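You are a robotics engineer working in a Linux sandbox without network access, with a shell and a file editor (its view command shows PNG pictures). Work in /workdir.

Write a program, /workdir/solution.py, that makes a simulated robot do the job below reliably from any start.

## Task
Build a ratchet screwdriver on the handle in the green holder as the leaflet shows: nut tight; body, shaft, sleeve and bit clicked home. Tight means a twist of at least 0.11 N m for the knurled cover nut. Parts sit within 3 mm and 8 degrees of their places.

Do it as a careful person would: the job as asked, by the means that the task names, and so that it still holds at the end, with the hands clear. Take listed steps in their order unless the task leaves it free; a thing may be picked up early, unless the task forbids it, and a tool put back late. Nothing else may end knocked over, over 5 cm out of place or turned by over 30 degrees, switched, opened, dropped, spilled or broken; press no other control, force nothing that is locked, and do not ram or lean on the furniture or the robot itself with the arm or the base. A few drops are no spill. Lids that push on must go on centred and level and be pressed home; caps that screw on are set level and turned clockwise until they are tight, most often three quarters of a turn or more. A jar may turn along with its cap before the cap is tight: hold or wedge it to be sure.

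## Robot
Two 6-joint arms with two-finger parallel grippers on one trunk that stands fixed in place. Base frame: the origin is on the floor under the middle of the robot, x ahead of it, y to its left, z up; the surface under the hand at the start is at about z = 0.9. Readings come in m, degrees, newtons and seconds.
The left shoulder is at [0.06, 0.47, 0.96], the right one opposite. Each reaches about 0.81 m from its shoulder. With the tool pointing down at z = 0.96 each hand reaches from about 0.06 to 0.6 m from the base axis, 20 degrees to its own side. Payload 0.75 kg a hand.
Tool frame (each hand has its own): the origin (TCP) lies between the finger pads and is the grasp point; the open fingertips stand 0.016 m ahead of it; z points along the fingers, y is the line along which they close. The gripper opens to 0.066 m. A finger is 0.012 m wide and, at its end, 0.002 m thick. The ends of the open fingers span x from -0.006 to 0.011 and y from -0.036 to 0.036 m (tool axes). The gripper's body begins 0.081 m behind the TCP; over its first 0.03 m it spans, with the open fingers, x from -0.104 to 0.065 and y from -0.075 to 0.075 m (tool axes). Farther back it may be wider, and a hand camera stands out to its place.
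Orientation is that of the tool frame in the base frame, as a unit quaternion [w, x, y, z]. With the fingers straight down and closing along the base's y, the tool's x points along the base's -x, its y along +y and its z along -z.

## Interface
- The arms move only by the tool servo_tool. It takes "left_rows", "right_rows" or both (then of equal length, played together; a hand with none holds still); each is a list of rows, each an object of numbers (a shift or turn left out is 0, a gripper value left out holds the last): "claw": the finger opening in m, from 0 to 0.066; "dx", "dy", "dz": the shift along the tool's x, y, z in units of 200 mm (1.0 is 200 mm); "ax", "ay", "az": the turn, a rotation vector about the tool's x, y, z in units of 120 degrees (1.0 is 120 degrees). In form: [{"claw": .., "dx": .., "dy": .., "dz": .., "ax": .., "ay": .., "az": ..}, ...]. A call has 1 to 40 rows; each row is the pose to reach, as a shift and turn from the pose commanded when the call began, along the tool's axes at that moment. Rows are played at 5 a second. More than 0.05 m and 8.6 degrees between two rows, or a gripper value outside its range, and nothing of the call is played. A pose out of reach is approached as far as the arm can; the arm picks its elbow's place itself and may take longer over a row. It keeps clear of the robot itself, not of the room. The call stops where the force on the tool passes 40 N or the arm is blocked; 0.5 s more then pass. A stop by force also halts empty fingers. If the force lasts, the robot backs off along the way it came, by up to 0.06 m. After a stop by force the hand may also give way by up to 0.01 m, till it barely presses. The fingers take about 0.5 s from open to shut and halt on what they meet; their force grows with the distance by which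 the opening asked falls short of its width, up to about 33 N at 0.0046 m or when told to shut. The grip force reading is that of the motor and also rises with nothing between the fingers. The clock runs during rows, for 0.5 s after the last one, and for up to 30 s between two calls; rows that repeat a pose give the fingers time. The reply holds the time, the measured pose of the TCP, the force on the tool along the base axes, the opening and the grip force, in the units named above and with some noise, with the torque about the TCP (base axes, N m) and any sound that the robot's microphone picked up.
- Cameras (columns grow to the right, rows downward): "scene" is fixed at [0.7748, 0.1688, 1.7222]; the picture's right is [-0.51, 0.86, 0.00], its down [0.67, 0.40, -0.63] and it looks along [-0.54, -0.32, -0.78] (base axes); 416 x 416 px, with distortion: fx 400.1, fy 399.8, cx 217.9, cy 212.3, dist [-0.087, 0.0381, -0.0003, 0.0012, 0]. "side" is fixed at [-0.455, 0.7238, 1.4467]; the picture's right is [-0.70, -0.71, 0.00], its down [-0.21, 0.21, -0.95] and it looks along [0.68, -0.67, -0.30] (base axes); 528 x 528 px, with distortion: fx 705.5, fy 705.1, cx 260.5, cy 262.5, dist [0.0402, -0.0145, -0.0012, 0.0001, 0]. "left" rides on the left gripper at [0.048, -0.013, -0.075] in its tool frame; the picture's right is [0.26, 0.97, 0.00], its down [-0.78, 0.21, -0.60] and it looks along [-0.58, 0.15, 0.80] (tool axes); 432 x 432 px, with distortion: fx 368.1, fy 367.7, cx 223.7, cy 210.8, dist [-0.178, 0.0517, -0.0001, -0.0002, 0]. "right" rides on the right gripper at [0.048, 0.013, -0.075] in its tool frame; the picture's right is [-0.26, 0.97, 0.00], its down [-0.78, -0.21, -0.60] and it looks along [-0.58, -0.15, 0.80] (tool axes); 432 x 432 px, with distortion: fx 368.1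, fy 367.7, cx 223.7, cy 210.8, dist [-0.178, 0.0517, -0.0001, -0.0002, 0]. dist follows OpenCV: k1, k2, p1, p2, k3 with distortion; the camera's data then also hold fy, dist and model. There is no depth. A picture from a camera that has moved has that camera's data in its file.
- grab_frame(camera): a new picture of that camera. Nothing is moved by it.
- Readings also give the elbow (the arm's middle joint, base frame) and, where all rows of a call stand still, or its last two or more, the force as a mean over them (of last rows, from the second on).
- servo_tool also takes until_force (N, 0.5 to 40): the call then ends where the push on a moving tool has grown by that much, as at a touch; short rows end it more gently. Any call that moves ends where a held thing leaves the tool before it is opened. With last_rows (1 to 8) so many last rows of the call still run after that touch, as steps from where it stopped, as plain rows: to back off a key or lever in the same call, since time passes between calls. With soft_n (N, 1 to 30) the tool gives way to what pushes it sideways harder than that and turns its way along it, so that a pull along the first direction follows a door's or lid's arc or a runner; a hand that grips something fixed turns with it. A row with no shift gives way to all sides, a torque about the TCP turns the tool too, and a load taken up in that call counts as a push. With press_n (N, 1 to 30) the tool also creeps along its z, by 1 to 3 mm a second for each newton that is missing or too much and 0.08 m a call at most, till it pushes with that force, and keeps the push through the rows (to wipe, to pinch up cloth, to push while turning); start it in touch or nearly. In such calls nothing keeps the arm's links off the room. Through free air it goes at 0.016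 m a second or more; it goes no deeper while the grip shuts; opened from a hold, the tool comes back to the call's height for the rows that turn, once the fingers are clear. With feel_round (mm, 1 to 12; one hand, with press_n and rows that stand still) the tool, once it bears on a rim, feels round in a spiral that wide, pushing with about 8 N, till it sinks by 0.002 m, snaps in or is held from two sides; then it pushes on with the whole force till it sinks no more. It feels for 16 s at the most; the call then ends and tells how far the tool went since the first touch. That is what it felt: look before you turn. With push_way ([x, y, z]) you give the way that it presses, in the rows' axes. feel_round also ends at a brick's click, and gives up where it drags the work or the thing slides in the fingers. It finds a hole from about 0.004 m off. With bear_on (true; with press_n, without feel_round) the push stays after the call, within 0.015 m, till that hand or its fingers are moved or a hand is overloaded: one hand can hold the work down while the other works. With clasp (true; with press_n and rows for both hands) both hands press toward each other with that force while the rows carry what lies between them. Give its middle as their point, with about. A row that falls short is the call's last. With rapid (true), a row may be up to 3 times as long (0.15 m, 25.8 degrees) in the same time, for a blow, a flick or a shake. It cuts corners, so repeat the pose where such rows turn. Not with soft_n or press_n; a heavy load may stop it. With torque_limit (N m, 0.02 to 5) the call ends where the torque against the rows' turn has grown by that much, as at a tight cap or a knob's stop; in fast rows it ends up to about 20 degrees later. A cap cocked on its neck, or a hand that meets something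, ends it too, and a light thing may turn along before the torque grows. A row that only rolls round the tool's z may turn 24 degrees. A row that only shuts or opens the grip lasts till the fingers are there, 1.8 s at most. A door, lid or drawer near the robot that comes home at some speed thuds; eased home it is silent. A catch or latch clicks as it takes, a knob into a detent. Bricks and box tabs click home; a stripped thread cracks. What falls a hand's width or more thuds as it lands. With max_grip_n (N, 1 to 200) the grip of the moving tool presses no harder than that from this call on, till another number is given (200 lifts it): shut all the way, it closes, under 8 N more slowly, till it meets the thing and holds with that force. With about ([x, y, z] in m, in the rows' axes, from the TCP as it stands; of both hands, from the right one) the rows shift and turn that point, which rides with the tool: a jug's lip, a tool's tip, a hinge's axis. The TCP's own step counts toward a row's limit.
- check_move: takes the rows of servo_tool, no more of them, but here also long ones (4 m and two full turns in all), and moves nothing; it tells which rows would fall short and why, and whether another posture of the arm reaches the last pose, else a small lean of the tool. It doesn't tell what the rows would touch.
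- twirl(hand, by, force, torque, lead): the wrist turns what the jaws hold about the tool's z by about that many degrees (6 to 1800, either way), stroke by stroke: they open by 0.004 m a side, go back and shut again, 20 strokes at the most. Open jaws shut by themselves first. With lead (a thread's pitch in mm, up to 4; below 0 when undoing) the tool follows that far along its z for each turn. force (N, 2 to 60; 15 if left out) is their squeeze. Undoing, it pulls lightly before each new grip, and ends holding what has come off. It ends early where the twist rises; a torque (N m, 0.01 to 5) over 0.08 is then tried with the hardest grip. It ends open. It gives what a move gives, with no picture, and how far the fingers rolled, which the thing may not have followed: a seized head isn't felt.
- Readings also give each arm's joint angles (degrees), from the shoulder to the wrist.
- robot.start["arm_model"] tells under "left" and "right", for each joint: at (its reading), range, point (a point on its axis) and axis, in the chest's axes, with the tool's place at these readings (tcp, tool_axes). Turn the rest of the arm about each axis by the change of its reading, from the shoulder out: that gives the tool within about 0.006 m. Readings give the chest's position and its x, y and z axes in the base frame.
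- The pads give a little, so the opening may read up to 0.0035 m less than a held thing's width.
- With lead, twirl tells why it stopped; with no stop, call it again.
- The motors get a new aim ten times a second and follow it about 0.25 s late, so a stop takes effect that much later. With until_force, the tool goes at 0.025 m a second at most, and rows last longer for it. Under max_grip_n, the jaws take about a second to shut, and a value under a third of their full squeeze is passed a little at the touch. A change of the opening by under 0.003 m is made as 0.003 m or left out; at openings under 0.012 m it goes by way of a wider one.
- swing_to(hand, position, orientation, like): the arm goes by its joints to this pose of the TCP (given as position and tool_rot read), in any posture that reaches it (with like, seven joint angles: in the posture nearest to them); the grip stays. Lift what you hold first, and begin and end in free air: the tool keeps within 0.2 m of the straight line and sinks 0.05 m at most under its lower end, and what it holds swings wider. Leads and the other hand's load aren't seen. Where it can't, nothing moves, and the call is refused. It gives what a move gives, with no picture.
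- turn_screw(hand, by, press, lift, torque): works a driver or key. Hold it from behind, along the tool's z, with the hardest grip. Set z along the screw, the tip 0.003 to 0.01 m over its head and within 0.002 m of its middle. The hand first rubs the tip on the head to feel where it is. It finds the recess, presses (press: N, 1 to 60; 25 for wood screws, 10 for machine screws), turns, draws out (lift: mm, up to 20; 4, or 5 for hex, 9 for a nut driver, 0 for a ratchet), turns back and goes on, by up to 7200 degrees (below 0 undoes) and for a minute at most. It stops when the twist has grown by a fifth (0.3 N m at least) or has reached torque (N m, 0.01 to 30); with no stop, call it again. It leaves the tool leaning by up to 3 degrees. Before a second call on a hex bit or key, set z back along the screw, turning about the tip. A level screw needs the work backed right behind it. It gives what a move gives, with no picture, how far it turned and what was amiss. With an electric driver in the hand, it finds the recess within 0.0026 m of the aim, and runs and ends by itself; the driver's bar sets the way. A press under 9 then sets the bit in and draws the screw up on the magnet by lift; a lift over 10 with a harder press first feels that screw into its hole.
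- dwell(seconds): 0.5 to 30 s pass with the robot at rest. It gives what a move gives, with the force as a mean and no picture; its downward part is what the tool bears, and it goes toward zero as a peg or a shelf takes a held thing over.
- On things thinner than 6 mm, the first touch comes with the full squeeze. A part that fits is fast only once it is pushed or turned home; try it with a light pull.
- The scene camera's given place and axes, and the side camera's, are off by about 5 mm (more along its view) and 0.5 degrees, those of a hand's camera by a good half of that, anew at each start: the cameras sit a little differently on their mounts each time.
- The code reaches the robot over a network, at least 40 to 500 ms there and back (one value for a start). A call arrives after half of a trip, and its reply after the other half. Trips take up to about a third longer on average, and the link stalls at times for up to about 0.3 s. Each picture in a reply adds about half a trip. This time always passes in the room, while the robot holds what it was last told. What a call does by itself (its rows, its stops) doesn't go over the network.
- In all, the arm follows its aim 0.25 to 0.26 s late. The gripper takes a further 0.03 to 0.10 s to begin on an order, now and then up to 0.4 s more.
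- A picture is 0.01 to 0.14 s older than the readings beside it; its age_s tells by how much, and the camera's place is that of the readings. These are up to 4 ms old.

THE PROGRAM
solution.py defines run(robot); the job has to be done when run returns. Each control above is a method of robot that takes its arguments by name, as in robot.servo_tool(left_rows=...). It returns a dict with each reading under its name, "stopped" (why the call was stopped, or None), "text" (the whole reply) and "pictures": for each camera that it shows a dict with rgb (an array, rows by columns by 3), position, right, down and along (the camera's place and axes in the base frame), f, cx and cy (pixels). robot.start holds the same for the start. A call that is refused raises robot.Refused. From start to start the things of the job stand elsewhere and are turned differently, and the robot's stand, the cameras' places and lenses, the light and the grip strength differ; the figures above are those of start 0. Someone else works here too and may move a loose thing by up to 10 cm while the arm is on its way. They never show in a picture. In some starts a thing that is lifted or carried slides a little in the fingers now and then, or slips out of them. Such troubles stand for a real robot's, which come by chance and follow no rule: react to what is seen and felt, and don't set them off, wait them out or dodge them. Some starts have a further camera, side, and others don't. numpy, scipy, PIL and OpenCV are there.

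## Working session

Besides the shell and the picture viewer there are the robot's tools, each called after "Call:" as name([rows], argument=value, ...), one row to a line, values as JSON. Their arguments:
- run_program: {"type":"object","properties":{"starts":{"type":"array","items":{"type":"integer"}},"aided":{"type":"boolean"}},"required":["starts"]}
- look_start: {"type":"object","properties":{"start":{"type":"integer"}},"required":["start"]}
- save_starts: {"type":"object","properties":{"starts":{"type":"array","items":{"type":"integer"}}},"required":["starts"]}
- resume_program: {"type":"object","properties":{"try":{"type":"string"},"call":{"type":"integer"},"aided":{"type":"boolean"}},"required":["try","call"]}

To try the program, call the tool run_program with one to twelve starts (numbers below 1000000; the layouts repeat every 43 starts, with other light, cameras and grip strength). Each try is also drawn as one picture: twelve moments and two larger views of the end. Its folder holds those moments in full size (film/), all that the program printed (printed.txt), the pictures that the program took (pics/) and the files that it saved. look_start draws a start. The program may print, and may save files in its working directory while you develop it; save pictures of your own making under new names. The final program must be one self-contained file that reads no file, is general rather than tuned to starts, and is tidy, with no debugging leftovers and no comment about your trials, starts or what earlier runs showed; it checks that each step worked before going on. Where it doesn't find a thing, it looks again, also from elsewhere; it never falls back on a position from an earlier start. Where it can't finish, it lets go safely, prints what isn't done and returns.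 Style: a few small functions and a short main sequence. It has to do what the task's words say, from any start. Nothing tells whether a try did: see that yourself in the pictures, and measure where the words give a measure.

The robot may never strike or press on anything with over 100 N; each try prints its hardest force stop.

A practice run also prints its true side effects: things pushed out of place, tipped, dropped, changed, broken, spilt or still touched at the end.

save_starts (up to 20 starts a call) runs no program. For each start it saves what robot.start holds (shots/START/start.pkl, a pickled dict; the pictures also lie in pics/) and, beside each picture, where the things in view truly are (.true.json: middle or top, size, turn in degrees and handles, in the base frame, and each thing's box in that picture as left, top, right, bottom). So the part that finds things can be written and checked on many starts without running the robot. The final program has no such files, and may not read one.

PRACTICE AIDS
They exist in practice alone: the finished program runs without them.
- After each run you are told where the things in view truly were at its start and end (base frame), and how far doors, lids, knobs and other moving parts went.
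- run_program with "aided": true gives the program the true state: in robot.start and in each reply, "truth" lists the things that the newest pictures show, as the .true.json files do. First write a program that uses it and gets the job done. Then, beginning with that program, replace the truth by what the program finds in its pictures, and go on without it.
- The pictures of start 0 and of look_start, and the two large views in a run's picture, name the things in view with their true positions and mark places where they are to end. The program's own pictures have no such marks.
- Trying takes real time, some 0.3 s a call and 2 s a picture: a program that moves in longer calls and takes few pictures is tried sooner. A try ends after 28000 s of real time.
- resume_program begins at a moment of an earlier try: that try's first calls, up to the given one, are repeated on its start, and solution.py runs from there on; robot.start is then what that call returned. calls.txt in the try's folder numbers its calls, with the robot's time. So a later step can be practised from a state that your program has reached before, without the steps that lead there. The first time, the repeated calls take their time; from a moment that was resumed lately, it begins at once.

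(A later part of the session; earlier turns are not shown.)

```bash
cd /workdir; cat src/c_mod.py src/d_hand.py src/e_bench.py
```

```text
# ---------------------------------------------------------------- the things

def body_shape():
    shape = Shape().prism(hexagon(12.7, 1), hexagon(12.7, 20)).cylinder(17.3, 20, 23.1).cylinder(15.3, 23.1, 43.2)
    shape.ring(17.3, 20).ring(17.3, 23.1).ring(15.3, 43.2).ring(14.45, 44).block(polygon(14.4, 44), polygon(14.4, 40))
    slot = np.array([[4.35, 7, 44], [4.35, 12.85, 44], [-4.35, 12.85, 44], [-4.35, 7, 44]])
    for side in ([1, 1, 1], [-1, -1, 1]):
        shape.path(slot * side).path(polygon(8.3, 44, 36, -55)[:12] * side).path(polygon(7.4, 43.1, 36, -50)[:11] * side)
    return shape.hole(polygon(8.3, 44))


def board_shape():
    return Shape().loop(oblong(62, 140, 0)).ring(3.87, 0, SPARE_HOLE).block(oblong(62, 140, 0), oblong(62, 140, -25))


def holder_shape():
    shape = Shape().loop(oblong(37.55, 49.45, 7.8)).block(oblong(37.5, 49.5, 0), oblong(37.5, 49.5, 7.8))
    shape.cylinder(26.7, 7.8, 63.6).ring(26.7, 7.8).ring(26.7, 63.6).ring(20.35, 63.6)
    return shape.ring(4.1, 11.8, (0, 38.7)).ring(4.1, 11.8, (0, -38.7))


def handle_shape():
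    shape = Shape().ring(17.0, 107).loop(hexagon(13.1, 105.5)).hole(polygon(9, 107))
    return shape.block(polygon(14, 47), polygon(14, 99)).block(polygon(17, 101), polygon(17, 107))


def leaflet_shape():
    sheet = np.array([[-95, 210, 6], [-95, -210, 6], [56, -210, 265], [56, 210, 265]], float)
    return Shape().loop(sheet).loop(oblong(96, 210, 2)).block(sheet, oblong(96, 210, 1))


def finger_shape():
    """The finger on the tool's +y side, shut."""
    near, far, thick = np.array([8.8, 0, 16.15]), np.array([-1, -0.1, 15.9]), np.array([0, 1.58, 0])
    inner, back, outer = np.array([18.7, 5.66, -36]), np.array([-22.95, 6, -45]), np.array([18.26, 23.36, -32])
    shape = Shape().path(np.array([inner, near, far, back])).path(np.array([near + thick, outer]))
    shape.block(near, far, near + thick, far + thick, inner, back, outer, [-19, 25, -45])
    return shape.block([(x, y, z) for x, z in ((21, -38), (33, -50), (33, -70), (0, -70), (0, -38)) for y in (5, 50)])


def gripper_shape():
    """The rail, the two cameras and the wrist."""
    shape = Shape()
    for x, length, width, front, back in ((0, 32, 75, -72, -102), (48, 18, 24, -68, -95),
                                          (-65, 40, 24, -81, -128), (0, 36, 36, -100, -230)):
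        shape.block(oblong(length, width, front) + [x, 0, 0], oblong(length, width, back) + [x, 0, 0])
    return shape


FINGER, GRIPPER, FOREARM_SHAPE = finger_shape(), gripper_shape(), Shape().block(polygon(37, 0, 8), polygon(37, -300, 8))
TIP = shift(3.9, 0, 16)

SHAPES = {
    'body': body_shape(),
    'bush': Shape().cylinder(7, 0.3, 11.7).ring(7, 0.3).ring(6.65, 12).ring(4.9, 12).ring(4.33, 11).hole(polygon(4.9, 12)),
    'pawl': Shape().prism(oblong(4, 2.5, 1), oblong(4, 2.5, 26)).loop(oblong(4, 2.5, 26)).loop(oblong(4, 2.5, 1)),
    'gear': Shape().cylinder(4, 0.8, 9).cylinder(6.95, 9, 17).cylinder(5.56, 17, 30.7).ring(6.95, 9).ring(6.95, 17)
    .ring(5.15, 31).loop(hexagon(6.6, 29.9)).hole(polygon(4.8, 31)),
    'collar': Shape().cylinder(19, 0, 13).ring(19, 0).ring(19, 13).ring(16.6, 13).ring(15.72, 11.9).ring(15.72, 0.8)
    .hole(polygon(16.6, 13)),
    'nut': Shape().cylinder(19.4, 0, 15).ring(19.4, 0).ring(18.74, 18).ring(7.07, 18).ring(6.1, 16.85).ring(16.3, 0)
    .block(polygon(18.7, 18), polygon(18.7, 14)).hole(polygon(7.07, 18)),
    'shaft': Shape().prism(hexagon(6.35, 1), hexagon(6.35, 12)).cylinder(5.5, 12, 14.5).cylinder(4, 14.5, 58.4)
    .cylinder(5.3, 60, 73.2).loop(hexagon(6.35, 0.2)).ring(5.5, 12).ring(5.5, 14.4).ring(4, 16).ring(4, 28).ring(4, 44.7)
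    .ring(4, 58.4).ring(5.3, 60).ring(3.85, 74).ring(3.2, 73.5).hole(polygon(4.4, 74)),
    'magnet': Shape().cylinder(2.95, 0.6, 13.4).ring(2.95, 0.6).ring(2.95, 13.3),
    'sleeve': Shape().cylinder(7.5, 0.3, 28.5).ring(7.5, 0.3).ring(7.5, 28.5).ring(6.3, 30).loop(hexagon(6.6, 29))
    .ring(5.6, 0).hole(polygon(4.8, 30)),
    'bit': Shape().prism(hexagon(6.35, 0.5), hexagon(6.35, 14.5)).loop(hexagon(6.35, 0.3)).cylinder(2.85, 14.5, 20)
    .cylinder(2.8, 20, 24.7, 0.46),
}

# rack: its place on the board; seat: its place on the host; symmetry: degrees after which it fits again;
# grip, width, step: the height at which it is held, its width from there up, and the degrees between ways to hold it;
# mouth, depth: how far above the seat its foot meets the host, and where it is let go; push: the opening to click it with
Kind = namedtuple('Kind', 'name rack host seat symmetry height grip width step mouth depth push')
KINDS = [
    Kind('body', (30, 100, -20), 'handle', (0, 0, 87), 180, 44, 32, 30.6, 15, 20, 2, 21),
    Kind('bush', (-30, 110, 0), 'body', (0, 0, 24), 30, 12, 6, 14, 15, 20, 16, None),
    Kind('pawl 1', (-30, 65, -9), 'body', (0, 10, 24), 180, 27, 18, 5, 180, 20, 5, None),
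    Kind('pawl 2', (-30, 20, -9), 'body', (0, -10, 24), 180, 27, 18, 5, 180, 20, 5, None),
    Kind('gear', (30, 40, -9), 'body', (0, 0, 27), 60, 31, 22, 11.1, 15, 15, 4, None),
    Kind('collar', (30, -58, 0), 'body', (0, 0, 24), 360, 13, 3.5, 38, 15, 19.5, 0, None),
    Kind('nut', (30, -116, 0), 'body', (0, 0, 38), 30, 18, 5, 38.8, 15, 12, 4, None),
    Kind('shaft', (30, -10, -12), 'gear', (0, 0, 19), 60, 74, 28, 10.6, 15, 12, 3, 0),
    Kind('magnet', (-30, -25, -4), 'shaft', (0, 0, 65), 30, 14, 8.5, 5.9, 15, 9, 3, None),
    Kind('sleeve', (-30, -70, 0), 'shaft', (0, 0, 62), 60, 30, 18, 15, 15, 12, 2, 0),
    Kind('bit', None, 'sleeve', (0, 0, 17), 60, 25, 12, 6.35, 60, 13, 6, 14),
]
SPARE_HOLE = (-30, -115)
HOLES = np.array([kind.rack[:2] for kind in KINDS if kind.rack and kind.rack[2]] + [SPARE_HOLE])


# ---------------------------------------------------------------- the hands

PLAY = np.array([0.11, 1.0, 0.42, 0.17, 0.3, 0.17]) * DEG
STIFFNESS = np.array([2.4, 2.65, 4.5, 0.9, 1.5, 0.15]) / DEG


class Hand:
    """One arm: its readings, corrected by what its camera has seen, and moves that allow for the joints' friction."""

    def __init__(self, robot, side):
        self.robot, self.side, self.reply = robot, side, robot.start
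        self.aim, self.clicked, self.thudded = self.reading(), False, False
        self.offsets, self.checked, self.memory = np.zeros(6), None, []
        self.sag, self.play = np.array([0, 1.25, 0.25, 0, 0.1, 0]) * DEG, PLAY.copy()
        across = 1 if side == 'right' else -1
        self.rest = frame([0.28, -0.45 * across, 1.18]) @ pointing(0, 0)
        self.mount = shift(48.25, 12.8 * across, -74.3) @ spin(z=-165.16 * across) @ spin(y=36.65) @ spin(z=-90)
        self.mount = self.mount @ nudged(np.eye(4), self.mount_error())

    def mount_error(self):
        """How the camera sits on its mount, by the fingers in its first picture."""
        return fit(Picture(self.reply['pictures'][self.side]),
                   lambda x: self.fingers(inv(self.mount @ nudged(np.eye(4), x)), self.width(), FINGER),
                   np.array([2, 2, 4, 0.25, 0.25, 0.25]) * UNITS)[1]

    def read(self, name):
        return self.reply[f'{self.side}_{name}']

    def reading(self):
        return frame(self.read('position'), Rotation.from_quat(np.roll(self.read('tool_rot'), -1)).as_matrix())

    def width(self):
        return self.read('gripper_width') / MM

    def angles(self):
        return joints(self.side, self.reading())

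    def pose(self):
        return forward(self.side, self.angles() + self.offsets)

    def correct(self, pose):
        """Takes this, which the camera has shown, for its true pose."""
        self.offsets, self.checked = joints(self.side, pose) - self.angles(), self.angles()
        self.memory.insert(0, (self.checked, self.offsets))

    def recall(self, pose):
        """Takes up the correction from the posture most like that of this pose; in a new posture it counts as unchecked."""
        if ways := [abs(angles - joints(self.side, pose)).sum() for angles, _ in self.memory]:
            self.offsets, self.checked = self.memory[np.argmin(ways)][1], self.checked if min(ways) < 120 * DEG else None

    def resting(self):
        return np.linalg.norm((self.pose() - self.rest)[:3, 3]) < 0.06

    def doubt(self, scale=1):
        """By how many mm and degrees its pose may be off, after the way it has come since its camera checked it."""
        if self.checked is None:
            return np.repeat([6, 3], 3) * scale
        way = abs(self.angles() - self.checked).sum() / DEG
        return np.minimum(np.repeat([1, 0.3], 3) * min(0.5 + 0.04 * way, 4) * scale, 4.5)

    def fingers(self, tool, opening, shape=FINGER.mask()):
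        return [(shape, tool @ frame([0, side * opening * MM / 2, 0], np.diag([1, side, 1]))) for side in (1, -1)]

    def limbs(self, tool, opening):
        pitch, roll = joints(self.side, tool)[4:] / DEG
        wrist = tool @ frame([0, 0, -WRIST_TO_TCP]) @ spin(z=-roll) @ spin(y=-pitch)
        return self.fingers(tool, opening) + [(GRIPPER, tool), (FOREARM_SHAPE, wrist)]

    def levers(self, point):
        """How far a point of the tool moves for each joint's turn."""
        q = self.angles() + self.offsets
        return np.array([(forward(self.side, q + 1e-5 * unit) - forward(self.side, q)) @ point[:, 3] / 1e-5
                         for unit in np.eye(6)])[:, :3]

    def snap(self):
        return Picture(self.robot.grab_frame(camera=self.side)['pictures'][self.side])

    def send(self, aims, opening=None, lag=30, **options):
        """Plays poses as rows; the arm has to end within lag mm of them."""
        for first in range(0, len(aims), 40):
            rows = []
            for aim in aims[first:first + 40]:
                amounts = change(np.eye(4), inv(self.aim) @ aim) / np.repeat([0.2, 120 * DEG], 3)
                rows.append(dict(zip(('dx', 'dy', 'dz', 'ax', 'ay', 'az'), map(float, amounts))))
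                if opening is not None:
                    rows[-1]['claw'] = float(min(opening, 66) * MM)
            self.reply = self.robot.servo_tool(**{f'{self.side}_rows': rows}, **options)
            self.clicked |= 'snap' in self.reply['text']
            self.thudded |= 'thud' in self.reply['text']
            held = forward(self.side, self.angles() - self.sag)
            trouble = self.reply['stopped'] or np.linalg.norm(held[:3, 3] - aim[:3, 3]) > lag * MM and 'the arm is held back'
            self.aim = held if trouble else aim
            require(not trouble, trouble)

    def swing(self, pose):
        """Through free air to a pose; this also makes sure where the arm is told to be."""
        rotation = np.roll(Rotation.from_matrix(pose[:3, :3]).as_quat(), 1)
        like = np.insert(joints(self.side, pose) / DEG, 2, 0)
        self.reply = self.robot.swing_to(hand=self.side, position=pose[:3, 3].tolist(), orientation=rotation.tolist(),
                                         like=like.tolist())
        self.aim = pose

    def grip(self, opening, force=200):
        self.send([self.aim] * 2, opening, max_grip_n=force)
        return self.width()

    def drive(self, goals, opening=None, learn=True):
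        """Through joint angles: each joint is led by its play in the way it turns, and at the end eased again."""
        ways = np.clip(np.diff([self.angles(), *goals], axis=0) / (0.03 * DEG), -1, 1)
        for k in range(1, len(ways)):
            ways[k] = np.where(ways[k] == 0, ways[k - 1], ways[k])
        aims = [goal - self.sag + way * self.play for goal, way in zip(goals, ways)]
        aims = [forward(self.side, q) for q in aims + [aims[-1]] * 2 + [goals[-1] - self.sag]]
        self.send([aim for pair in zip([self.aim] + aims, aims) for aim in between(*pair, 48, 8.4)], opening)
        if learn:
            miss = np.clip(self.angles() - goals[-1], -1.5 * DEG, 1.5 * DEG)
            lesson = np.array([0.2, 0.5, 0.25, 0.2, 0.25, 0.2]) * miss * (abs(ways[-1]) == 1)
            self.sag += 0.55 * lesson
            self.play = np.clip(self.play - 0.45 * lesson * ways[-1], 0.5 * PLAY, 1.7 * PLAY)

    def way(self, poses, step):
        """Poses along straight ways from here through the given ones, turning as the joints would."""
        way = []
        for start, end in zip((self.pose(), *poses), poses):
            first, last = joints(self.side, start), joints(self.side, end)
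            count = int(max(np.linalg.norm(end[:3, 3] - start[:3, 3]) / MM, 4 * abs(last - first).max() / DEG) / step) + 1
            for place, q in zip(np.linspace(start[:3, 3], end[:3, 3], count + 1)[1:], np.linspace(first, last, count + 1)[1:]):
                way.append(forward(self.side, np.clip(joints(self.side, frame(place, forward(self.side, q)[:3, :3])), *RANGES)))
        return np.array(way)

    def move(self, *poses, step=20, opening=None, learn=True):
        self.drive(joints(self.side, self.way(poses, step)) - self.offsets, opening, learn)

    def rise(self, height):
        self.move(shift(z=height) @ self.pose(), step=5)

    def finest_joints(self, point):
        """The shoulder, for the height, and the two joints that move a point of the tool sideways most finely."""
        levers = self.levers(point)
        lengths = np.linalg.norm(levers, axis=1) + 1e-6
        coarseness = PLAY * lengths / MM + 0.08 / lengths
        return max(([1, *pair] for pair in combinations((0, 2, 3, 4), 2)),
                   key=lambda trio: abs(np.linalg.det(levers[trio])) / lengths[trio].prod() / coarseness[trio[1:]].sum())

    def settle(self, goal, point, within, slack=1):
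        """Brings a point of the tool to its goal: within so many mm sideways, and slack mm in height.

        The joints stick and slip, so the last bit is tried with few of them, from a run-up, till it fits."""
        for count in range(20):
            trio, miss = self.finest_joints(point), change(self.pose() @ point, goal @ point)
            per_mm = MM / np.linalg.norm(self.levers(point)[trio], axis=1)
            misses = np.linalg.solve(self.levers(point)[trio].T, miss[:3]) / per_mm
            needed = abs(misses) > np.array([slack, within, within]) * max(1, count / 10)
            if (abs(misses) > [5, 3, 3]).any() or np.linalg.norm(miss[3:]) > 1.3 * DEG:
                self.move(goal)
            elif needed.any():
                run_up = -np.sign(misses) * [0, 2.4, 2.4] * (abs(misses) < 1.4)
                self.drive([self.angles() + step * needed * per_mm @ np.eye(6)[trio] for step in (run_up, run_up, misses)])
            else:
                break

    def above(self, goal, point):
        return (self.pose() @ point - goal @ point)[2, 3] / MM

    def dip(self, goal, point):
        """Down by the shoulder alone, so that no other joint slips, to the goal's height or till held up."""
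        per_mm = np.eye(6)[1] * MM / np.linalg.norm(self.levers(point)[1])
        for extra in (0, 1.5, 3):
            rest = self.above(goal, point)
            if rest > 0.5:
                self.drive([self.angles() + per_mm * (rest + extra) * share for share in (0.3, 0.6, 1)], learn=False)

    def touch(self, point):
        """Down in short steps till held up."""
        for _ in range(8):
            self.dip(goal := shift(z=-3) @ self.pose(), point)
            if self.above(goal, point) > 1.8:
                break

    def enter(self, goal, point):
        """Lines up a point of the tool so that the shoulder alone takes it through its goal, and does so."""
        per_mm = np.eye(6)[1] * MM / np.linalg.norm(self.levers(point)[1])
        self.settle(forward(self.side, joints(self.side, goal) - 4 * per_mm), point, 0.3, 2)
        self.dip(shift(z=-2) @ goal, point)

    def sink(self, goal, point):
        """Straight down in short stages to the goal or till held up. Returns whether it went freely all the way."""
        extra, free = 0, True
        while (rest := self.above(goal, point)) > 0.8 and extra < 7:
            self.move(shift(z=max(rest - 5, 0) - extra) @ goal, step=2, learn=False)
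            extra = 0 if rest - self.above(goal, point) > 1 else extra + 2.5
            free = free and (not extra or rest < 3)
        return free

    def press(self, point, force):
        """Pushes straight down with a point of the tool, each joint led by its share of the load, and eases again."""
        load = -self.levers(point)[:, 2] * force / STIFFNESS + np.eye(6)[1] * self.play
        for shares in ((0.2, 0.4, 0.6, 0.8, 1, 1, 1, 1), (0.6, 0.3, 0)):
            self.send([forward(self.side, self.angles() - self.sag + load * share) for share in shares], lag=150)


# ---------------------------------------------------------------- what is known of the bench

class Thing:
    """Something rigid, whose pose is kept relative to what carries it."""

    def __init__(self, name, shape, parent=None, local=np.eye(4), kind=None):
        self.name, self.shape, self.parent, self.local, self.kind = name, shape, parent, local, kind
        self.known, self.missed, self.misfits, self.width, self.leeway = False, False, 0, 0, 0

    def pose(self):
        return self.parent.pose() @ self.local if self.parent else self.local

    def root(self):
        return self.parent.root() if isinstance(self.parent, Thing) else self

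    def points(self):
        return apply(self.pose(), self.shape.skin)

    def shown(self, matches, least, unseen=True):
        """Whether its edges are matched this well; less is asked of one that has proved hard to see."""
        return bool(matches[self] > least - min(self.leeway, 0.15)) if self in matches else unseen

    def put(self, parent, pose):
        self.parent, self.local = parent, inv(parent.pose()) @ pose if parent else pose


class Bench:
    def __init__(self, robot):
        self.robot, self.left, self.right = robot, Hand(robot, 'left'), Hand(robot, 'right')
        self.hands = self.right, self.left
        self.board, self.holder = Thing('board', board_shape()), Thing('holder', holder_shape())
        self.leaflet = Thing('leaflet', leaflet_shape())
        self.handle = Thing('handle', handle_shape(), self.holder, shift(z=8))
        self.parts = [Thing(kind.name, SHAPES[kind.name.split()[0]], kind.rack and self.board, shift(*kind.rack or ()), kind)
                      for kind in KINDS]
        self.things = [self.board, self.holder, self.leaflet, self.handle, *self.parts]

    def known(self, but=None):
        return [thing for thing in self.things if thing.known and thing is not but]

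    def host(self, part):
        return next(thing for thing in self.things if thing.name == part.kind.host)

    def seat(self, part):
        return self.host(part).pose() @ shift(*part.kind.seat)

    def finished(self, but):
        """A copy with the other parts on their seats."""
        later = copy(self)
        later.things = [copy(thing) if thing.kind and thing is not but else thing for thing in self.things]
        for part in later.known(but):
            if part.kind:
                part.parent, part.local = later.host(part), shift(*part.kind.seat)
        return later

    def load(self, hand):
        return next((part for part in self.parts if part.parent is hand), None)

    def on_board(self, points):
        """How many mm inside the board's outline the points lie."""
        return (np.array([62, 140]) - abs(apply(inv(self.board.pose()), points)[..., :2]) / MM).min(-1)

    def footing(self, pose):
        """What carries a loose part in this pose: the board, or else nothing."""
        return self.board if pose[2, 3] > TABLE + 0.02 and self.on_board(pose[:3, 3]) > -10 else None

    def off_holes(self, points):
        """How many mm from the nearest of the board's holes the points lie."""
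        return np.linalg.norm(apply(inv(self.board.pose()), points)[:, None, :2] / MM - HOLES, axis=2).min(1)

    def area(self, xs, ys, step):
        """A grid of spots on the table, laid out along the axes of the holder, which is screwed to it."""
        return apply(self.holder.pose(), grid(xs, ys, step, 0))

    def ground(self, points):
        """The spots under these points: on the board, on the holder's foot or on the table."""
        on_foot = (abs(apply(inv(self.holder.pose()), points)[:, :2]) < [37.5 * MM, 49.5 * MM]).all(1)
        return np.c_[points[:, :2], np.where(self.on_board(points) > 0, self.board.pose()[2, 3], TABLE + 7.8 * MM * on_foot)]


class Obstacles:
    """Things that the hands have to keep clear of."""

    def __init__(self, things):
        self.shapes = [(thing.shape, thing.pose()) for thing in things]
        self.large = [(shape, inv(pose)) for shape, pose in self.shapes if np.ptp(shape.skin, axis=0).max() > 0.09]
        self.points, self.rooms = np.vstack([np.zeros((0, 3)), *(thing.points() for thing in things)]), {}

    def gaps(self, points):
        """How far the points lie outside each of the large ones."""
        return np.array([shape.distance(apply(back, points)) for shape, back in self.large])

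    def room(self, hand, tool, opening, load=None):
        """The gap in mm between them and the hand with its load, less an allowance that grows away from the fingertips."""
        def least(gaps, points):
            allowance = np.minimum(0.06 * np.linalg.norm(points - (tool @ TIP)[:3, 3], axis=1), 10 * MM)
            return (gaps - allowance).min(initial=1) / MM

        key = hand.side, opening, (tool.round(5) + 0).tobytes()
        if key not in self.rooms:
            limbs = hand.limbs(tool, opening) + ([(load.shape, tool @ load.local)] if load else [])
            own = np.vstack([apply(pose, shape.skin) for shape, pose in limbs]) + [0, 0, 2 * MM]
            gaps = [least(gap, own) for gap in (own[:, 2] - TABLE, *self.gaps(own))]
            for shape, pose in limbs:
                local = apply(inv(pose), self.points)
                near = ((local > shape.skin.min(0) - 0.03) & (local < shape.skin.max(0) + 0.03)).all(1)
                gaps.append(least(shape.distance(local[near]), self.points[near]))
            self.rooms[key] = min(gaps)
        return self.rooms[key]

    def near(self, pose):
        """Their points near a pose, other than those of the board."""
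        return self.points[(abs(self.points - pose[:3, 3]).max(1) < 0.09) & (abs(self.points[:, 2] - TABLE - 0.025) > 1e-4)]

    def seen(self, hand, tool, points, opening=66):
        """Which of the points the hand's camera would see."""
        camera = tool @ hand.mount
        local = apply(inv(camera), points)
        seen = abs(local[:, :2]).max(1) < 0.52 * local[:, 2]
        for shape, pose in self.shapes + hand.fingers(tool, opening):
            seen[seen] = ~shape.hides((inv(pose) @ camera)[:3, 3], apply(inv(pose), points[seen]), -0.2 * MM)
        return seen
```

```bash
cd /workdir; cat src/g_look.py; cat src/a_geo.py
```

```text
# ---------------------------------------------------------------- looking

ROUGH = np.array([12, 12, 0, 0, 0, 1.5])
STILL, HELD = np.array([1, 1, 0.1, 0, 0, 0.4]), np.array([0.8, 0.15, 0.8, 0.5, 2, 2])
STANDING, SEATED = np.array([1, 1, 0.2, 0.7, 0.7, 2]), np.array([0.3, 0.3, 2, 0.7, 0.7, 1.5])


def travel(bench, hand, goal, opening=None):
    for other in bench.hands:
        if other is not hand and not other.resting():
            park(bench, other)
    fly(bench, hand, goal, opening)


def fly(bench, hand, goal, opening):
    load = bench.load(hand)
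    hand.recall(goal)
    poses = route(hand, goal, max(hand.width(), opening or 0), Obstacles(bench.known(but=load)), load)
    hand.move(*poses, opening=opening)


def park(bench, hand):
    fly(bench, hand, hand.rest, None)
    hand.swing(hand.rest)


def pivot(thing):
    """The frame, in its parent's, in which a thing may be off: held things turn about the fingertips."""
    if not isinstance(thing.parent, Hand) or abs(thing.local[1, 2]) > 0.7:
        return frame(thing.local[:3, 3])
    return TIP @ spin(y=azimuth(thing.local[[2, 0], 2]))


def look(bench, hand, anchor, loose={}, picture=None):
    """Corrects the hand's pose by the anchor, and those of the loose things {thing: spread}, from a picture.

    Returns how well the edges of each thing in view are matched; a few edge points say little either way."""
    picture, tool, things = picture or hand.snap(), hand.pose(), bench.known()
    loose = {**{thing: STILL for thing in things if thing.parent is None and thing is not anchor.root()},
             **{bench.handle: np.array([0.2, 0.2, 0.02, 0.4, 0.4, 0.7])}, **loose}
    pivots, masks = [pivot(thing) for thing in loose], hand.fingers(inv(hand.mount), hand.width())

    def locals_(x):
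        return {thing: about @ nudged(np.eye(4), amounts) @ inv(about) @ thing.local
                for thing, about, amounts in zip(loose, pivots, x[6:].reshape(-1, 6))}

    def scene(x):
        moved, poses = locals_(x), {None: np.eye(4), hand: nudged(tool, x[:6])}
        view = inv(poses[hand] @ hand.mount)

        def placed(thing):
            if thing not in poses:
                poses[thing] = placed(thing.parent) @ moved.get(thing, thing.local)
            return poses[thing]
        return [(thing.shape, view @ placed(thing)) for thing in things] + masks

    best = -1, None, None
    for scale in (1, 3):
        spread = np.concatenate([hand.doubt(scale), *(scale * spread for spread in loose.values())])
        score, x, owners, match = fit(picture, scene, spread * np.tile(UNITS, 1 + len(loose)))
        if np.linalg.norm(x[:3]) / MM > 3 * hand.doubt(3)[0] + 2:
            score, match = 0, 0 * match
        matches = {thing: np.r_[match[owners == k], [0.4] * 6].mean() for k, thing in enumerate(things) if (owners == k).sum() > 7}
        if score > best[0] + 0.02:
            best = score, x, matches
        if score > 0.5 and all(matches.get(thing, 1) > 0.45 for thing in (anchor, *loose) if thing.parent):
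            break
    score, x, matches = best
    if score > 0.3:
        for thing, local in locals_(x).items():
            thing.local = local
        if any(match > 0.45 for thing, match in matches.items() if thing.parent is not hand):
            hand.correct(nudged(tool, x[:6]))
    return matches


def look_among(bench, hand, anchor, part, spread, candidates, picture, lead=0.03):
    """Looks at the part in whichever of the candidate poses suits the picture best; the first is given a lead."""
    results = []
    for part.local in candidates:
        results.append((look(bench, hand, anchor, {part: spread}, picture).get(part, 0) + lead * (not results), part.local))
    part.local = max(results, key=lambda result: result[0])[1]
    return look(bench, hand, anchor, {part: spread}, picture)


def turnings(part):
    """The part's pose, and the same turned about its axis where that tells."""
    half = part.kind.symmetry // 2
    angles = sorted(range(-half, half, 10), key=abs) if half in (30, 90) and upright(part.pose()) else [0]
    return [part.local @ spin(z=angle) for angle in angles]


def watch(bench, hand, anchor, part, spread, closely=False):
    """Looks at what is under the held part and at the part, which may have slid, swung or rolled in the fingers."""
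    picture, local, about = hand.snap(), part.local, pivot(part)
    matches = look(bench, hand, anchor, {part: spread}, picture)
    if not part.shown(matches, 0.47, unseen=False):
        slides = [about @ spin(y=swing) @ shift(z=-slide) @ inv(about) @ local for slide in range(-4, 13, 4) for swing in (-12, 0, 12)]
        matches = look_among(bench, hand, anchor, part, HELD, [part.local, *slides], picture, 0.08 if part in matches else 0.58)
    if closely and part in matches:
        look_among(bench, hand, anchor, part, spread, turnings(part), picture)
        matches = look_among(bench, hand, anchor, part, spread, [part.local @ shift(z=z) for z in (0, -2.5, 2.5)], picture)
    return matches


def sight(picture, camera, doubt, shapes, attitudes, spots, blur, masks=()):
    """The best score and pose of a group of [(shape, pose)] in a picture from a camera that is off by about doubt."""
    def trial(pose):
        def scene(x):
            view = inv(nudged(camera, x[:6]))
            return [(shape, view @ where) for shape, where in [(s, nudged(pose, x[6:]) @ p) for s, p in shapes] + list(masks)]

        score, x, _, _ = fit(picture, scene, np.r_[doubt, blur, blur, 0, 0, 0, 4] * np.tile(UNITS, 2))
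        return score, nudged(pose, x[6:])

    poses = search(picture, inv(camera), shapes, attitudes, spots, blur)
    return max(map(trial, poses[:6]), key=lambda result: result[0], default=(0, None))


def overlook(bench, hand, spot):
    """A picture of the table toward a spot, from high above its near edge."""
    y = np.clip(spot[1], *sorted([hand.rest[1, 3], -hand.rest[1, 3] / 20]))
    place = within_reach(hand, frame([0.3, y, 1.15]) @ pointing(0, 0), 45)[:3, 3]
    travel(bench, hand, frame(place) @ pointing(azimuth(spot[:2] - place[:2] + [0.12, 0]), 0))
    picture = hand.snap()
    picture.cover(hand.fingers(inv(hand.mount), hand.width()))
    return picture


def sightings(bench, scene, shapes, attitudes, spots):
    """Where a large thing seems to be: in the scene picture, and then from the hands along the table."""
    yield sight(scene, scene.pose, np.repeat([5, 0.5], 3), shapes, attitudes, spots, 3)
    for y in (-0.05, -0.25, 0.1, 0.25):
        hand = bench.hands[y > 0]
        picture = overlook(bench, hand, np.array([0.45, y]))
        yield sight(picture, hand.pose() @ hand.mount, hand.doubt(), shapes, attitudes, spots, 7, hand.fingers(hand.pose(), 66))


def locate(bench, scene, thing, yaws, spots, hands):
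    """Finds a large thing with what it carries, and makes sure of it with these hands' cameras."""
    group = [other for other in bench.things if other.root() is thing]
    shapes = [(other.shape, inv(thing.pose()) @ other.pose()) for other in group if not other.kind or other.kind.width > 13]
    for score, pose in sightings(bench, scene, shapes, [spin(z=yaw) for yaw in yaws], spots):
        thing.local, found = pose if score > 0.4 else thing.local, score > 0.4
        for hand in hands if found else ():
            picture = overlook(bench, hand, pose[:2, 3])
            for other in group:
                other.known = True
            loose, least = ({thing: ROUGH}, 0.53) if hand is hands[0] else ({}, 0.35)
            found = found and look(bench, hand, thing, loose, picture).get(thing, 0) > least
        for other in group:
            other.known = found
        if found:
            return True


def survey(bench):
    """Finds those of the large things whose places aren't known."""
    for hand in bench.hands:
        park(bench, hand)
    scene = Picture(bench.robot.grab_frame(camera='scene')['pictures']['scene'])
    if not bench.holder.known:
        require(locate(bench, scene, bench.holder, range(-60, 61, 20), grid((0.25, 0.7), (-0.45, 0.2), 6), [bench.right]),
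                'the holder is not to be seen')
    yaw = azimuth(bench.holder.pose()[:, 0])
    if not bench.leaflet.known:
        if locate(bench, scene, bench.leaflet, yaw + np.arange(-15, 16, 3), bench.area((0.12, 0.3), (-0.2, 0.1), 8), []):
            look(bench, bench.right, bench.holder, {bench.leaflet: ROUGH})
            bench.leaflet.shape = bench.leaflet.shape.mask()
    spots = bench.area((-0.12, 0.2), (0.05, 0.52), 6) + [0, 0, 25 * MM]
    require(locate(bench, scene, bench.board, yaw + np.arange(-48, 49, 4), spots, bench.hands), 'the parts board is not to be seen')


def attitudes(part):
    """The ways in which the part may rest on the origin."""
    standing = list(turned(np.eye(4), 15)[:part.kind.symmetry % 360 // 15 or 1])
    if part.name in ('body', 'gear', 'nut', 'sleeve'):
        standing += [pose @ spin(x=180) @ shift(z=-part.kind.height) for pose in standing]
    return standing + list(turned(np.eye(4), 10) @ lying(part))


def glance(bench, part, hand, spots):
    """Looks for the part on those of the spots that the hand sees well. Returns a score, a pose and which spots these are."""
    picture, size = hand.snap(), max(part.kind.height, part.kind.width)
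    look(bench, hand, bench.board, picture=picture)
    tool, camera, best = hand.pose(), hand.pose() @ hand.mount, (0, None)
    seen = Obstacles(bench.known()).seen(hand, tool, spots + np.random.normal([0, 0, 3], [5, 5, 0], spots.shape) * MM)
    seen &= np.linalg.norm(spots - camera[:3, 3], axis=1) < 0.43
    for ground, chosen in ((bench.board, bench.on_board(spots) > 0), (None, bench.on_board(spots) < 0)):
        masks = [(thing.shape.mask(), thing.pose()) for thing in bench.known(but=ground)] + hand.fingers(tool, 66)
        picture.cover([(shape, inv(camera) @ pose) for shape, pose in masks])
        for speck in specks(picture, inv(camera), spots[chosen & seen & (bench.off_holes(spots) > 6)], size):
            near = spots[chosen & (np.linalg.norm(spots - speck, axis=1) < (0.6 * size + 3) * MM)]
            score, pose = sight(picture, camera, np.repeat([1, 0.2], 3), [(part.shape, np.eye(4))], attitudes(part), near, 2, masks)
            if score > 0.3:
                score += 0.5 * distinctness(picture, apply(inv(camera) @ pose, part.shape.skin))
                best = max(best, (score, pose), key=lambda result: result[0])
    return *best, seen


def approach(bench, points, distance, leans=range(-45, 56, 10)):
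    """Takes a camera to where it sees the points. Returns its hand, if any."""
    hand, tool = vantage(bench, points, distance, leans)
    if hand:
        travel(bench, hand, tool, 66)
    return hand


def proud(part):
    """By how many mm the part stands above its seat."""
    return part.local[2, 3] / MM - part.kind.seat[2]


def verify(bench, hand, part):
    """Whether the hand's camera shows the part about where it should be; this also finds out how it sits."""
    part.known, picture, spread = True, hand.snap(), SEATED if part.parent is bench.host(part) else STANDING
    if spread is SEATED:
        heights = [shift(z=height - proud(part)) @ part.local for height in np.arange(part.kind.mouth - 1, -2, -3)]
        look_among(bench, hand, part, part, spread, [part.local, *heights], picture)
    else:
        lean = 4 if part.name == 'shaft' and upright(part.pose()) else 0.7
        play = 0.5 if part.parent is bench.board and part.local[2, 3] < -2 * MM else 3
        look(bench, hand, part.root(), {part: np.array([play, play, 0.1, lean, lean, 5])}, picture)
    matches = look_among(bench, hand, part.root(), part, spread / 2, turnings(part), picture)
    part.known = part.shown(matches, 0.47, unseen=False)
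    if part.parent is bench.board and not part.known:
        bench.board.known = bench.board.shown(matches, 0.35)
    return part.known


def still_there(bench, part):
    """Whether the part is where it was last, unless the fingers have missed it there, or else in its rack."""
    last, missed, part.missed = (part.parent, part.local), part.missed, False
    for part.parent, part.local in [last] * (not missed) + [(bench.board, shift(*rack)) for rack in [part.kind.rack] if rack]:
        if (hand := approach(bench, part.points(), 0.15)) and verify(bench, hand, part):
            return True
    part.parent, part.local = last
    return False


def convincing(part):
    """The score at which a find counts; small parts are more easily mistaken."""
    return (0.75 if part.kind.height * part.kind.width < 300 else 0.55) - min(part.leeway, 0.1)


def confirm(bench, part, pose, spots):
    """Whether the part, which seems to lie loose in this pose on these spots, shows there from close by."""
    if hand := approach(bench, apply(pose, part.shape.skin), 0.15):
        score, pose, _ = glance(bench, part, hand, spots)
        if score > convincing(part):
            part.put(bench.footing(pose), pose)
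            return verify(bench, hand, part)


def comb(bench, part, last):
    """Whether the part is found on the table or the board, by a search that spreads from this point."""
    spots = bench.ground(bench.area((-0.128, 0.21), (-0.34, 0.52), 2))
    spots = spots[Obstacles(bench.known()).gaps(spots + [0, 0, 3 * MM]).min(0) > 2 * MM]
    chances = 1 / (1 + (np.linalg.norm((spots - last)[:, :2], axis=1) / 0.12) ** 3)
    for _ in range(25):
        likeliest = spots[np.random.choice(len(spots), 300, p=chances / chances.sum())]
        near = np.linalg.norm(likeliest[:, None] - likeliest, axis=2) < 0.09
        points = likeliest[near[near.sum(1).argmax()]]
        chances[np.linalg.norm(spots - points.mean(0), axis=1) < 0.09] *= 0.7
        if hand := approach(bench, points + [0, 0, 3 * MM], 0.27, (-35, -20, -5, 10)):
            score, pose, seen = glance(bench, part, hand, spots)
            chances[seen] *= 0.05
            if score > convincing(part) - 0.15:
                there = np.linalg.norm((spots - apply(pose, part.shape.skin).mean(0))[:, :2], axis=1) < 0.025
                if confirm(bench, part, pose, spots[there]):
                    return True
                spots, chances = spots[~there], chances[~there]


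def find(bench, part):
    """Looks for a part, beginning where it was last."""
    lost = part.local[:3, 3].any()
    bench.left.thudded = bench.right.thudded = False
    if lost and still_there(bench, part):
        part.leeway += 0.05
    elif not bench.board.known:
        survey(bench)
        raise Mishap('the parts board has been moved')
    elif not comb(bench, part, (part.pose() if lost else (bench.board.pose() + bench.holder.pose()) / 2)[:3, 3]):
        part.leeway += 0.05
        raise Mishap(f'the {part.name} is not to be seen')
"""Builds the ratchet screwdriver on the handle in the green holder.

Poses are 4x4 matrices in the base frame, in metres; the sizes of things are in millimetres.
"""
from collections import namedtuple
from contextlib import suppress
from copy import copy
from itertools import combinations, product

import cv2
import numpy as np
from scipy.spatial import ConvexHull
from scipy.spatial.transform import Rotation

MM, DEG = 1e-3, np.pi / 180
UNITS = np.repeat([MM, DEG], 3)
TABLE = 0.9


class Mishap(Exception):
    """A step that has not worked."""


def require(condition, trouble):
    if not condition:
        raise Mishap(trouble)


# ---------------------------------------------------------------- poses

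def turn(vector):
    return cv2.Rodrigues(np.asarray(vector, float))[0]


def frame(place=(0, 0, 0), axes=np.eye(3)):
    pose = np.eye(4)
    pose[:3, :3], pose[:3, 3] = axes, place
    return pose


def shift(x=0, y=0, z=0):
    return frame(np.array([x, y, z]) * MM)


def spin(x=0, y=0, z=0):
    return frame(axes=turn(np.array([x, y, z]) * DEG))


def inv(pose):
    return frame(-pose[:3, :3].T @ pose[:3, 3], pose[:3, :3].T)


def apply(pose, points):
    return points @ pose[:3, :3].T + pose[:3, 3]


def nudged(pose, change):
    """The pose shifted and turned about its own origin by a 6-vector in its parent's axes."""
    return frame(pose[:3, 3] + change[:3], turn(change[3:]) @ pose[:3, :3])


def change(start, end):
    return np.r_[end[:3, 3] - start[:3, 3], Rotation.from_matrix(end[:3, :3] @ start[:3, :3].T).as_rotvec()]


def between(start, end, step, angle):
    """Poses along the straight way from start to end, at most step mm and angle degrees apart."""
    whole = change(start, end)
    count = int(max(np.linalg.norm(whole[:3]) / (step * MM), np.linalg.norm(whole[3:]) / (angle * DEG))) + 1
    return [nudged(start, whole * (k + 1) / count) for k in range(count)]


def azimuth(vector):
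    return np.arctan2(vector[1], vector[0]) / DEG


def upright(pose):
    return pose[2, 2] > 0.7


def turned(pose, step):
    """The pose turned about its own z in steps of so many degrees."""
    return np.array([pose @ spin(z=angle) for angle in range(0, 360, step)])


def grid(xs, ys, step, z=TABLE):
    return np.array([*product(np.arange(*xs, step * MM), np.arange(*ys, step * MM), [z])])


# ---------------------------------------------------------------- the arms' kinematics

SHOULDER = {'left': np.array([0.06, 0.47, 0.96]), 'right': np.array([0.06, -0.47, 0.96])}
UPPER_ARM, FOREARM, WRIST_TO_TCP, ELBOW_BEND = 0.3059, 0.3, 0.1997, 11.25 * DEG
RANGES = np.array([[-170, -100, 15, -170, 0, -166], [170, 66, 173, 170, 122, 166]]) * DEG


def forward(side, q):
    waist = turn([0, 0, q[0]])
    upper, fore = waist @ turn([0, q[1] + ELBOW_BEND, 0]), waist @ turn([0, q[1] + q[2], 0])
    axes = fore @ turn([0, 0, q[3]]) @ turn([0, q[4], 0]) @ turn([0, 0, q[5]])
    return frame(SHOULDER[side] + upper[:, 2] * UPPER_ARM + fore[:, 2] * FOREARM + axes[:, 2] * WRIST_TO_TCP, axes)


def joints(side, pose):
    """The joint angles for a pose of the TCP, or for a stack of them; beyond reach, those of the stretched arm."""
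    x, y, z = (pose[..., :3, 3] - pose[..., :3, 2] * WRIST_TO_TCP - SHOULDER[side]).T
    elbow = np.arccos(np.clip((x * x + y * y + z * z - UPPER_ARM ** 2 - FOREARM ** 2) / (2 * UPPER_ARM * FOREARM), -1, 1))
    waist = np.arctan2(y, x)
    upper = np.arctan2(np.hypot(x, y), z) - np.arctan2(FOREARM * np.sin(elbow), UPPER_ARM + FOREARM * np.cos(elbow))
    cw, sw, cf, sf = np.cos(waist), np.sin(waist), np.cos(upper + elbow), np.sin(upper + elbow)
    fore = np.array([[cw * cf, sw * cf, -sf], [-sw, cw, 0 * cw], [cw * sf, sw * sf, cf]])
    w = np.einsum('ij...,kj...->ik...', fore, pose[..., :3, :3].T.copy())
    return np.array([waist, upper - ELBOW_BEND, elbow + ELBOW_BEND,
                     np.arctan2(w[1, 2], w[0, 2]), np.arccos(np.clip(w[2, 2], -1, 1)), np.arctan2(w[2, 1], -w[2, 0])]).T


def pointing(heading, lean):
    """Fingers down, leaning out along the heading by lean degrees, with the camera behind them."""
    return spin(z=heading) @ spin(y=180 - lean)
```

```bash
cd /workdir; cat src/x_dbg.py; cat dev/rt.py dev/sm.sh src/res.sh src/mk.sh; grep -n "SEND\|held back" runs/044_start80/log.txt | cut -c1-330 | head -20
```

```text
import pickle, os, time, traceback
LOGF = open('log.txt', 'w')
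np.set_printoptions(suppress=True, linewidth=200)
D = dict(n=0, calls=0, last=None, fits=[], t0=time.time(), rep=None)
def log(*a): print(*a, file=LOGF, flush=True)
_print = print
def print(*a, **k):
    _print(*a, **k)
    if not k: log('!!', *a, 'call', D['calls'])
def fmt(v): return '[' + ' '.join(f'{a:.1f}' for a in np.asarray(v) / UNITS[:len(v)]) + ']'
def draw(pic, shapes, name, scale=2):
    im = cv2.resize((255 * (pic.rgb[..., ::-1] / 255.) ** .75).astype(np.uint8), None, fx=scale, fy=scale, interpolation=cv2.INTER_CUBIC)
    if shapes:
        for p in pic.outline(shapes, 3)[2]: cv2.circle(im, tuple(np.round(((p + .5) * scale - .5) * 16).astype(int)), 11, (0, 0, 255), -1, cv2.LINE_AA, 4)
    cv2.imwrite(name + '.jpg', im, [1, 85])
WORD = {'body': 'ratchet body', 'nut': 'cover nut', 'bit': 'head bit', 'handle': 'bare', 'holder': 'bare'}
def tru(name):
    w = WORD.get(name, name.split()[0])
    return ' | '.join(f"{t['centre'][:2]} y{t['yaw']:.0f} t{t['tilt']} z{t['foot_top_z'][0]}" for t in (D['last'] or {}).get('truth', []) if w in t['name'] and 'socket' not in t['name'])
class Counted:
    def __init__(s, r): s.r = r; s.start = r.start; s.Refused = r.Refused
    def __getattr__(s, k):
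        def f(**a):
            D['calls'] += 1; r = getattr(s.r, k)(**a)
            if k == 'grab_frame': D['last'] = r
            else:
                D['rep'] = r
                extra = [l for l in r['text'].split('\n') if l and not l.startswith(('left', 'right', 'chest', 'clock', 'stops so', 'stopped'))]
                if extra or r['stopped']: log('     <', D['calls'], r['stopped'] or '', *[e[:150] for e in extra])
            return r
        return f
def force(h): return f"F{list(h.read('wrist_force'))} w{h.width():.1f}"
def wrap(name):
    def deco(g):
        f = globals()[name]; globals()[name] = lambda *a, **k: g(f, *a, **k)
    return deco
@wrap('fit')
def _(f, picture, scene, spread):
    r = f(picture, scene, spread); D['fits'].append((picture, scene(r[1]), r)); return r
@wrap('look')
def _(f, bench, hand, anchor, loose={}, picture=None):
    D['fits'] = []; old = hand.pose(); olds = {t: t.pose() for t in loose}; locs = {t: t.local for t in loose}; d = hand.doubt()[0]
    m = f(bench, hand, anchor, loose, picture)
    if D.get('quiet'): D['quiet'] -= 1; D['among'].append(m.get(next(iter(loose)), 0)); return m
    D['n'] += 1
    pic, shapes, r = max(D['fits'], key=lambda e: e[2][0]); who = next(iter(loose), anchor)
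    draw(pic, shapes, f"{D['n']:03d}{who.name.replace(' ', '')}")
    D.setdefault('shots', []).append((D['n'], hand.side, D['last']['pictures'].get(hand.side), old, hand.mount, hand.width()))
    log('   look', D['n'], hand.side[0], 'd%.1f' % d, fmt(change(old, hand.pose())), '/'.join('%.2f' % e[2][0] for e in D['fits']), f'{anchor.name}:{m.get(anchor, -1):.2f}' * (anchor is not who),
        f'{who.name}:{m.get(who, -1):.2f}', *[fmt(change(locs[t], t.local)) for t in loose], 'T', tru(who.name))
    return m
@wrap('sight')
def _(f, picture, camera, *a):
    D['fits'] = []; t0 = time.time(); s, pose = f(picture, camera, *a); D['n'] += 1
    if D['fits']: pic, shapes, r = max(D['fits'], key=lambda e: e[2][0]); draw(pic, shapes, f"{D['n']:03d}sight")
    log('   sight', D['n'], *['%.2f' % e[2][0] for e in D['fits']], pose is not None and (pose[:3, 3].round(3).tolist(), round(pose[2, 2], 1), round(azimuth(pose[:, 0 if pose[2, 2] > .7 else 2]))), '%.0fs' % (time.time() - t0))
    return s, pose
@wrap('glance')
def _(f, bench, part, hand, spots):
    r = f(bench, part, hand, spots); log('  glance', part.name, '%.2f' % r[0], r[1] is not None and apply(r[1], part.shape.skin).mean(0).round(3).tolist(), 'T', tru(part.name)); return r
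@wrap('next_move')
def _(f, bench, part, later=None):
    t0 = time.time(); m = f(bench, part, later); q = lambda t: (joints(m.hand.side, t) / DEG).round().astype(int).tolist()
    lean = lambda t: round(np.arccos(-t[2, 2]) / DEG * np.sign(-t[2, 0]))
    if m.hand: log(' plan', part.name, m.hand.side, 'cost %.0f' % m.cost, 'lean', lean(part.pose() @ m.pick), lean(m.target @ m.hold), 'w%.0f' % m.width, 'to', getattr(m.place.parent, 'name', 'table'), 'up' * bool(upright(m.target)), m.target[:3, 3].round(3).tolist(), q(part.pose() @ m.pick), q(m.target @ m.hold), '%.0fs' % (time.time() - t0))
    else: log(' plan none')
    return m
@wrap('route')
def _(f, hand, goal, opening, obstacles, load):
    t0 = time.time(); start = hand.pose(); r = f(hand, goal, opening, obstacles, load)
    d = [((p - e)[:3, 3] / MM).round() for p, e in zip((r[0], r[-2]), (start, goal))]
    if load or time.time() - t0 > 6: log('   route', getattr(load, 'name', ''), len(r), *d, '%.0fs' % (time.time() - t0))
    return r
@wrap('pick')
def _(f, bench, part, move):
    f(bench, part, move); log('  picked', force(move.hand))
@wrap('insert')
def _(f, bench, hand, part, place, goal):
    f(bench, hand, part, place, goal); log('  release', fmt(change(goal.pose(), part.pose())), force(hand))
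@wrap('set_down')
def _(f, bench, hand, part, goal):
    f(bench, hand, part, goal); log('  release', fmt(change(goal.pose(), part.pose())), force(hand))
@wrap('look_among')
def _(f, bench, hand, anchor, part, spread, candidates, picture, *a):
    D['quiet'] = len(candidates); D['among'] = []; m = f(bench, hand, anchor, part, spread, candidates, picture, *a)
    log('    among', *['%.0f' % (100 * v) for v in D['among']], fmt(change(candidates[0], part.local)), 'yaw %.0f' % azimuth(part.pose()[:, 0])); return m
@wrap('stroke')
def _(f, hand, tools):
    r = f(hand, tools); log('  stroke', np.round(r, 2), force(hand)); return r
@wrap('recover')
def _(f, bench):
    log(' recover', [getattr(bench.load(h), 'name', None) for h in bench.hands], [round(h.width(), 1) for h in bench.hands]); f(bench)
@wrap('find')
def _(f, bench, part):
    log(' find', part.name); f(bench, part); log(' found', part.pose()[:3, 3].round(3), 'T', tru(part.name))
@wrap('mount')
def _(f, bench, part):
    state = [{k: v for k, v in h.__dict__.items() if k != 'robot'} for h in bench.hands], [(getattr(t.parent, 'name', None), t.local, t.known) for t in bench.things], D['calls'], D['n']
    for h in state[0]: h['reply'] = {k: v for k, v in h['reply'].items() if k != 'pictures'}
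    name = f"state_{part.name.replace(' ', '')}"; D[name] = D.get(name, -1) + 1; pickle.dump(state, open(name + str(D[name] or '') + '.pkl', 'wb'))
    log('MOUNT', part.name, 'call', D['calls'], 'clock', D['rep']['clock'], 'real %.0f' % (time.time() - D['t0'])); f(bench, part)
    log('DONE', part.name, 'yaw %.0f' % azimuth(part.pose()[:, 0]), 'T', tru(part.name))
for _name in ('enter', 'sink', 'press'):
    def _w(f, name):
        def g(self, a, b):
            c = D['calls']; r = f(self, a, b)
            log('    ', name, fmt(change(a @ b, self.pose() @ b)) if name != 'press' else b, force(self), D['calls'] - c, r)
            return r
        return g
    setattr(Hand, _name, _w(getattr(Hand, _name), _name))
def resumed(robot, path):
    H, T, D['calls'], D['n'] = pickle.load(open(path, 'rb')); Hand.mount_error = lambda s: np.zeros(6)
    bench = Bench(robot); by = {t.name: t for t in bench.things}; D['rep'] = H[0]['reply']
    for h, d in zip(bench.hands, H): h.__dict__.update(d)
    for t, (p, l, k) in zip(bench.things, T): t.parent, t.local, t.known = by.get(p), l, k
    bench.leaflet.shape = bench.leaflet.shape.mask()
    return bench
@wrap('run')
def _(f, robot):
    try: f(Counted(robot))
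    except Exception: log(traceback.format_exc()); raise
    finally: pickle.dump(D.get('shots'), open('shots.pkl', 'wb')); log('END calls', D['calls'], 'real %.0f' % (time.time() - D['t0']))

def _send(f):
    def g(self, aims, *a, **k):
        q0 = self.angles()
        try: return f(self, aims, *a, **k)
        except Mishap:
            log('    SEND', self.side, 'from', (q0 / DEG).round(), 'now', (self.angles() / DEG).round(), np.round(self.read('joint angles')), 'n', len(aims))
            for aim in aims[::max(1, len(aims) // 6)] + [aims[-1]]: log('       ', (joints(self.side, aim) / DEG).round(), aim[:3, 3].round(3))
            raise
    return g
Hand.send = _send(Hand.send)
from common import *
import types
src=open('/workdir/dev/libx.py').read(); exec(src)
def load(run,part):
    H,T,_,_=pickle.load(open(f'/workdir/runs/{run}/state_{part}.pkl','rb'))
    Hand.mount_error=lambda s:np.zeros(6)
    bench=Bench(types.SimpleNamespace(start=H[0]['reply'])); by={t.name:t for t in bench.things}
    for h,d in zip(bench.hands,H): h.__dict__.update(d)
    for t,(p,l,k) in zip(bench.things,T): t.parent,t.local,t.known=by.get(p),l,k
    bench.leaflet.shape=bench.leaflet.shape.mask()
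    return bench
if __name__=='__main__':
    b=load('031_start4','bit'); b.parts[-1].known=False; ob=Obstacles(b.known()); h=b.right
    S=pickle.load(open('/workdir/runs/031_start4/shots.pkl','rb')); p0=[s for s in S if s[0]==136][0][3]
    print(p0[:3,3],(joints('right',p0)/DEG).round())
    h.pose=lambda:p0
    pts=apply(frame([.329,-.123,.903])@spin(z=159)@spin(y=90),SHAPES['bit'].skin)
    for k in range(6):
        _,tool=vantage(b,pts,.16,ob,[h]); w=h.way(route(h,tool,66,ob,None),20); q=joints('right',w)/DEG
        print(tool[:3,3].round(3),q[-1].round(),'min',q.min(0).round(),'max',q.max(0).round(),'step',abs(np.diff(q,axis=0)).max(0).round())
    d=json.load(open('/workdir/shots/4/pics/000_scene.true.json'))
    for t in (d if isinstance(d,list) else d.get('things',d.get('truth'))):
        if 'leaf' in t['name'] or 'board' in t['name'] or 'bit' in t['name']: print(t)
# summary of tries: sm.sh 033
cd /workdir/runs; for d in $1_start*; do echo "== $d $(tail -1 $d/log.txt)"; grep -E "^!!|^ recover|^ found" $d/log.txt | cut -c1-${2:-130} | uniq | head -${3:-14}; done
cd /workdir/src; echo "PATH, FIRST = '/workdir/runs/$1/state_$(echo $2 | tr -d ' ').pkl', '$2'" > x_arg.py; sh mk.sh x_dbg.py x_res.py x_arg.py $3; grep "MOUNT $2" ../runs/$1/log.txt | head -1
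cd /workdir/src; cat a_geo.py b_vis.py c_mod.py d_hand.py e_bench.py f_plan.py g_look.py h_work.py > ../dev/libx.py; cat ../dev/libx.py "$@" > ../solution.py; python -c "import ast;ast.parse(open('../solution.py').read())"
532:    SEND left from [-40.  37.  51.   5.  77.   5.] now [-39.  18.  94.   5.  24. 109.] [ 39.  18.   0.  94. 175. -24.  71.] n 28
560:    SEND left from [-40.  46.  34.   5.  91.   5.] now [-39.  18.  93.   4.  25. 110.] [ 39.  18.   0.  92. 176. -25.  70.] n 27
569:    SEND left from [-39.  18.  93.   5.  24. 110.] now [-40.  14.  71.   5.  50. 110.] [ 40.  14.   0.  71. 176. -50.  70.] n 40
578:!! the arm is held back call 1234
580:    SEND left from [-40.  15.  61.   5.  59. 110.] now [-28. -16.  86.   5.  97.  18.] [ 28. -16.   0.  86. 175. -97. 162.] n 29
590:!! the arm is held back call 1238
```

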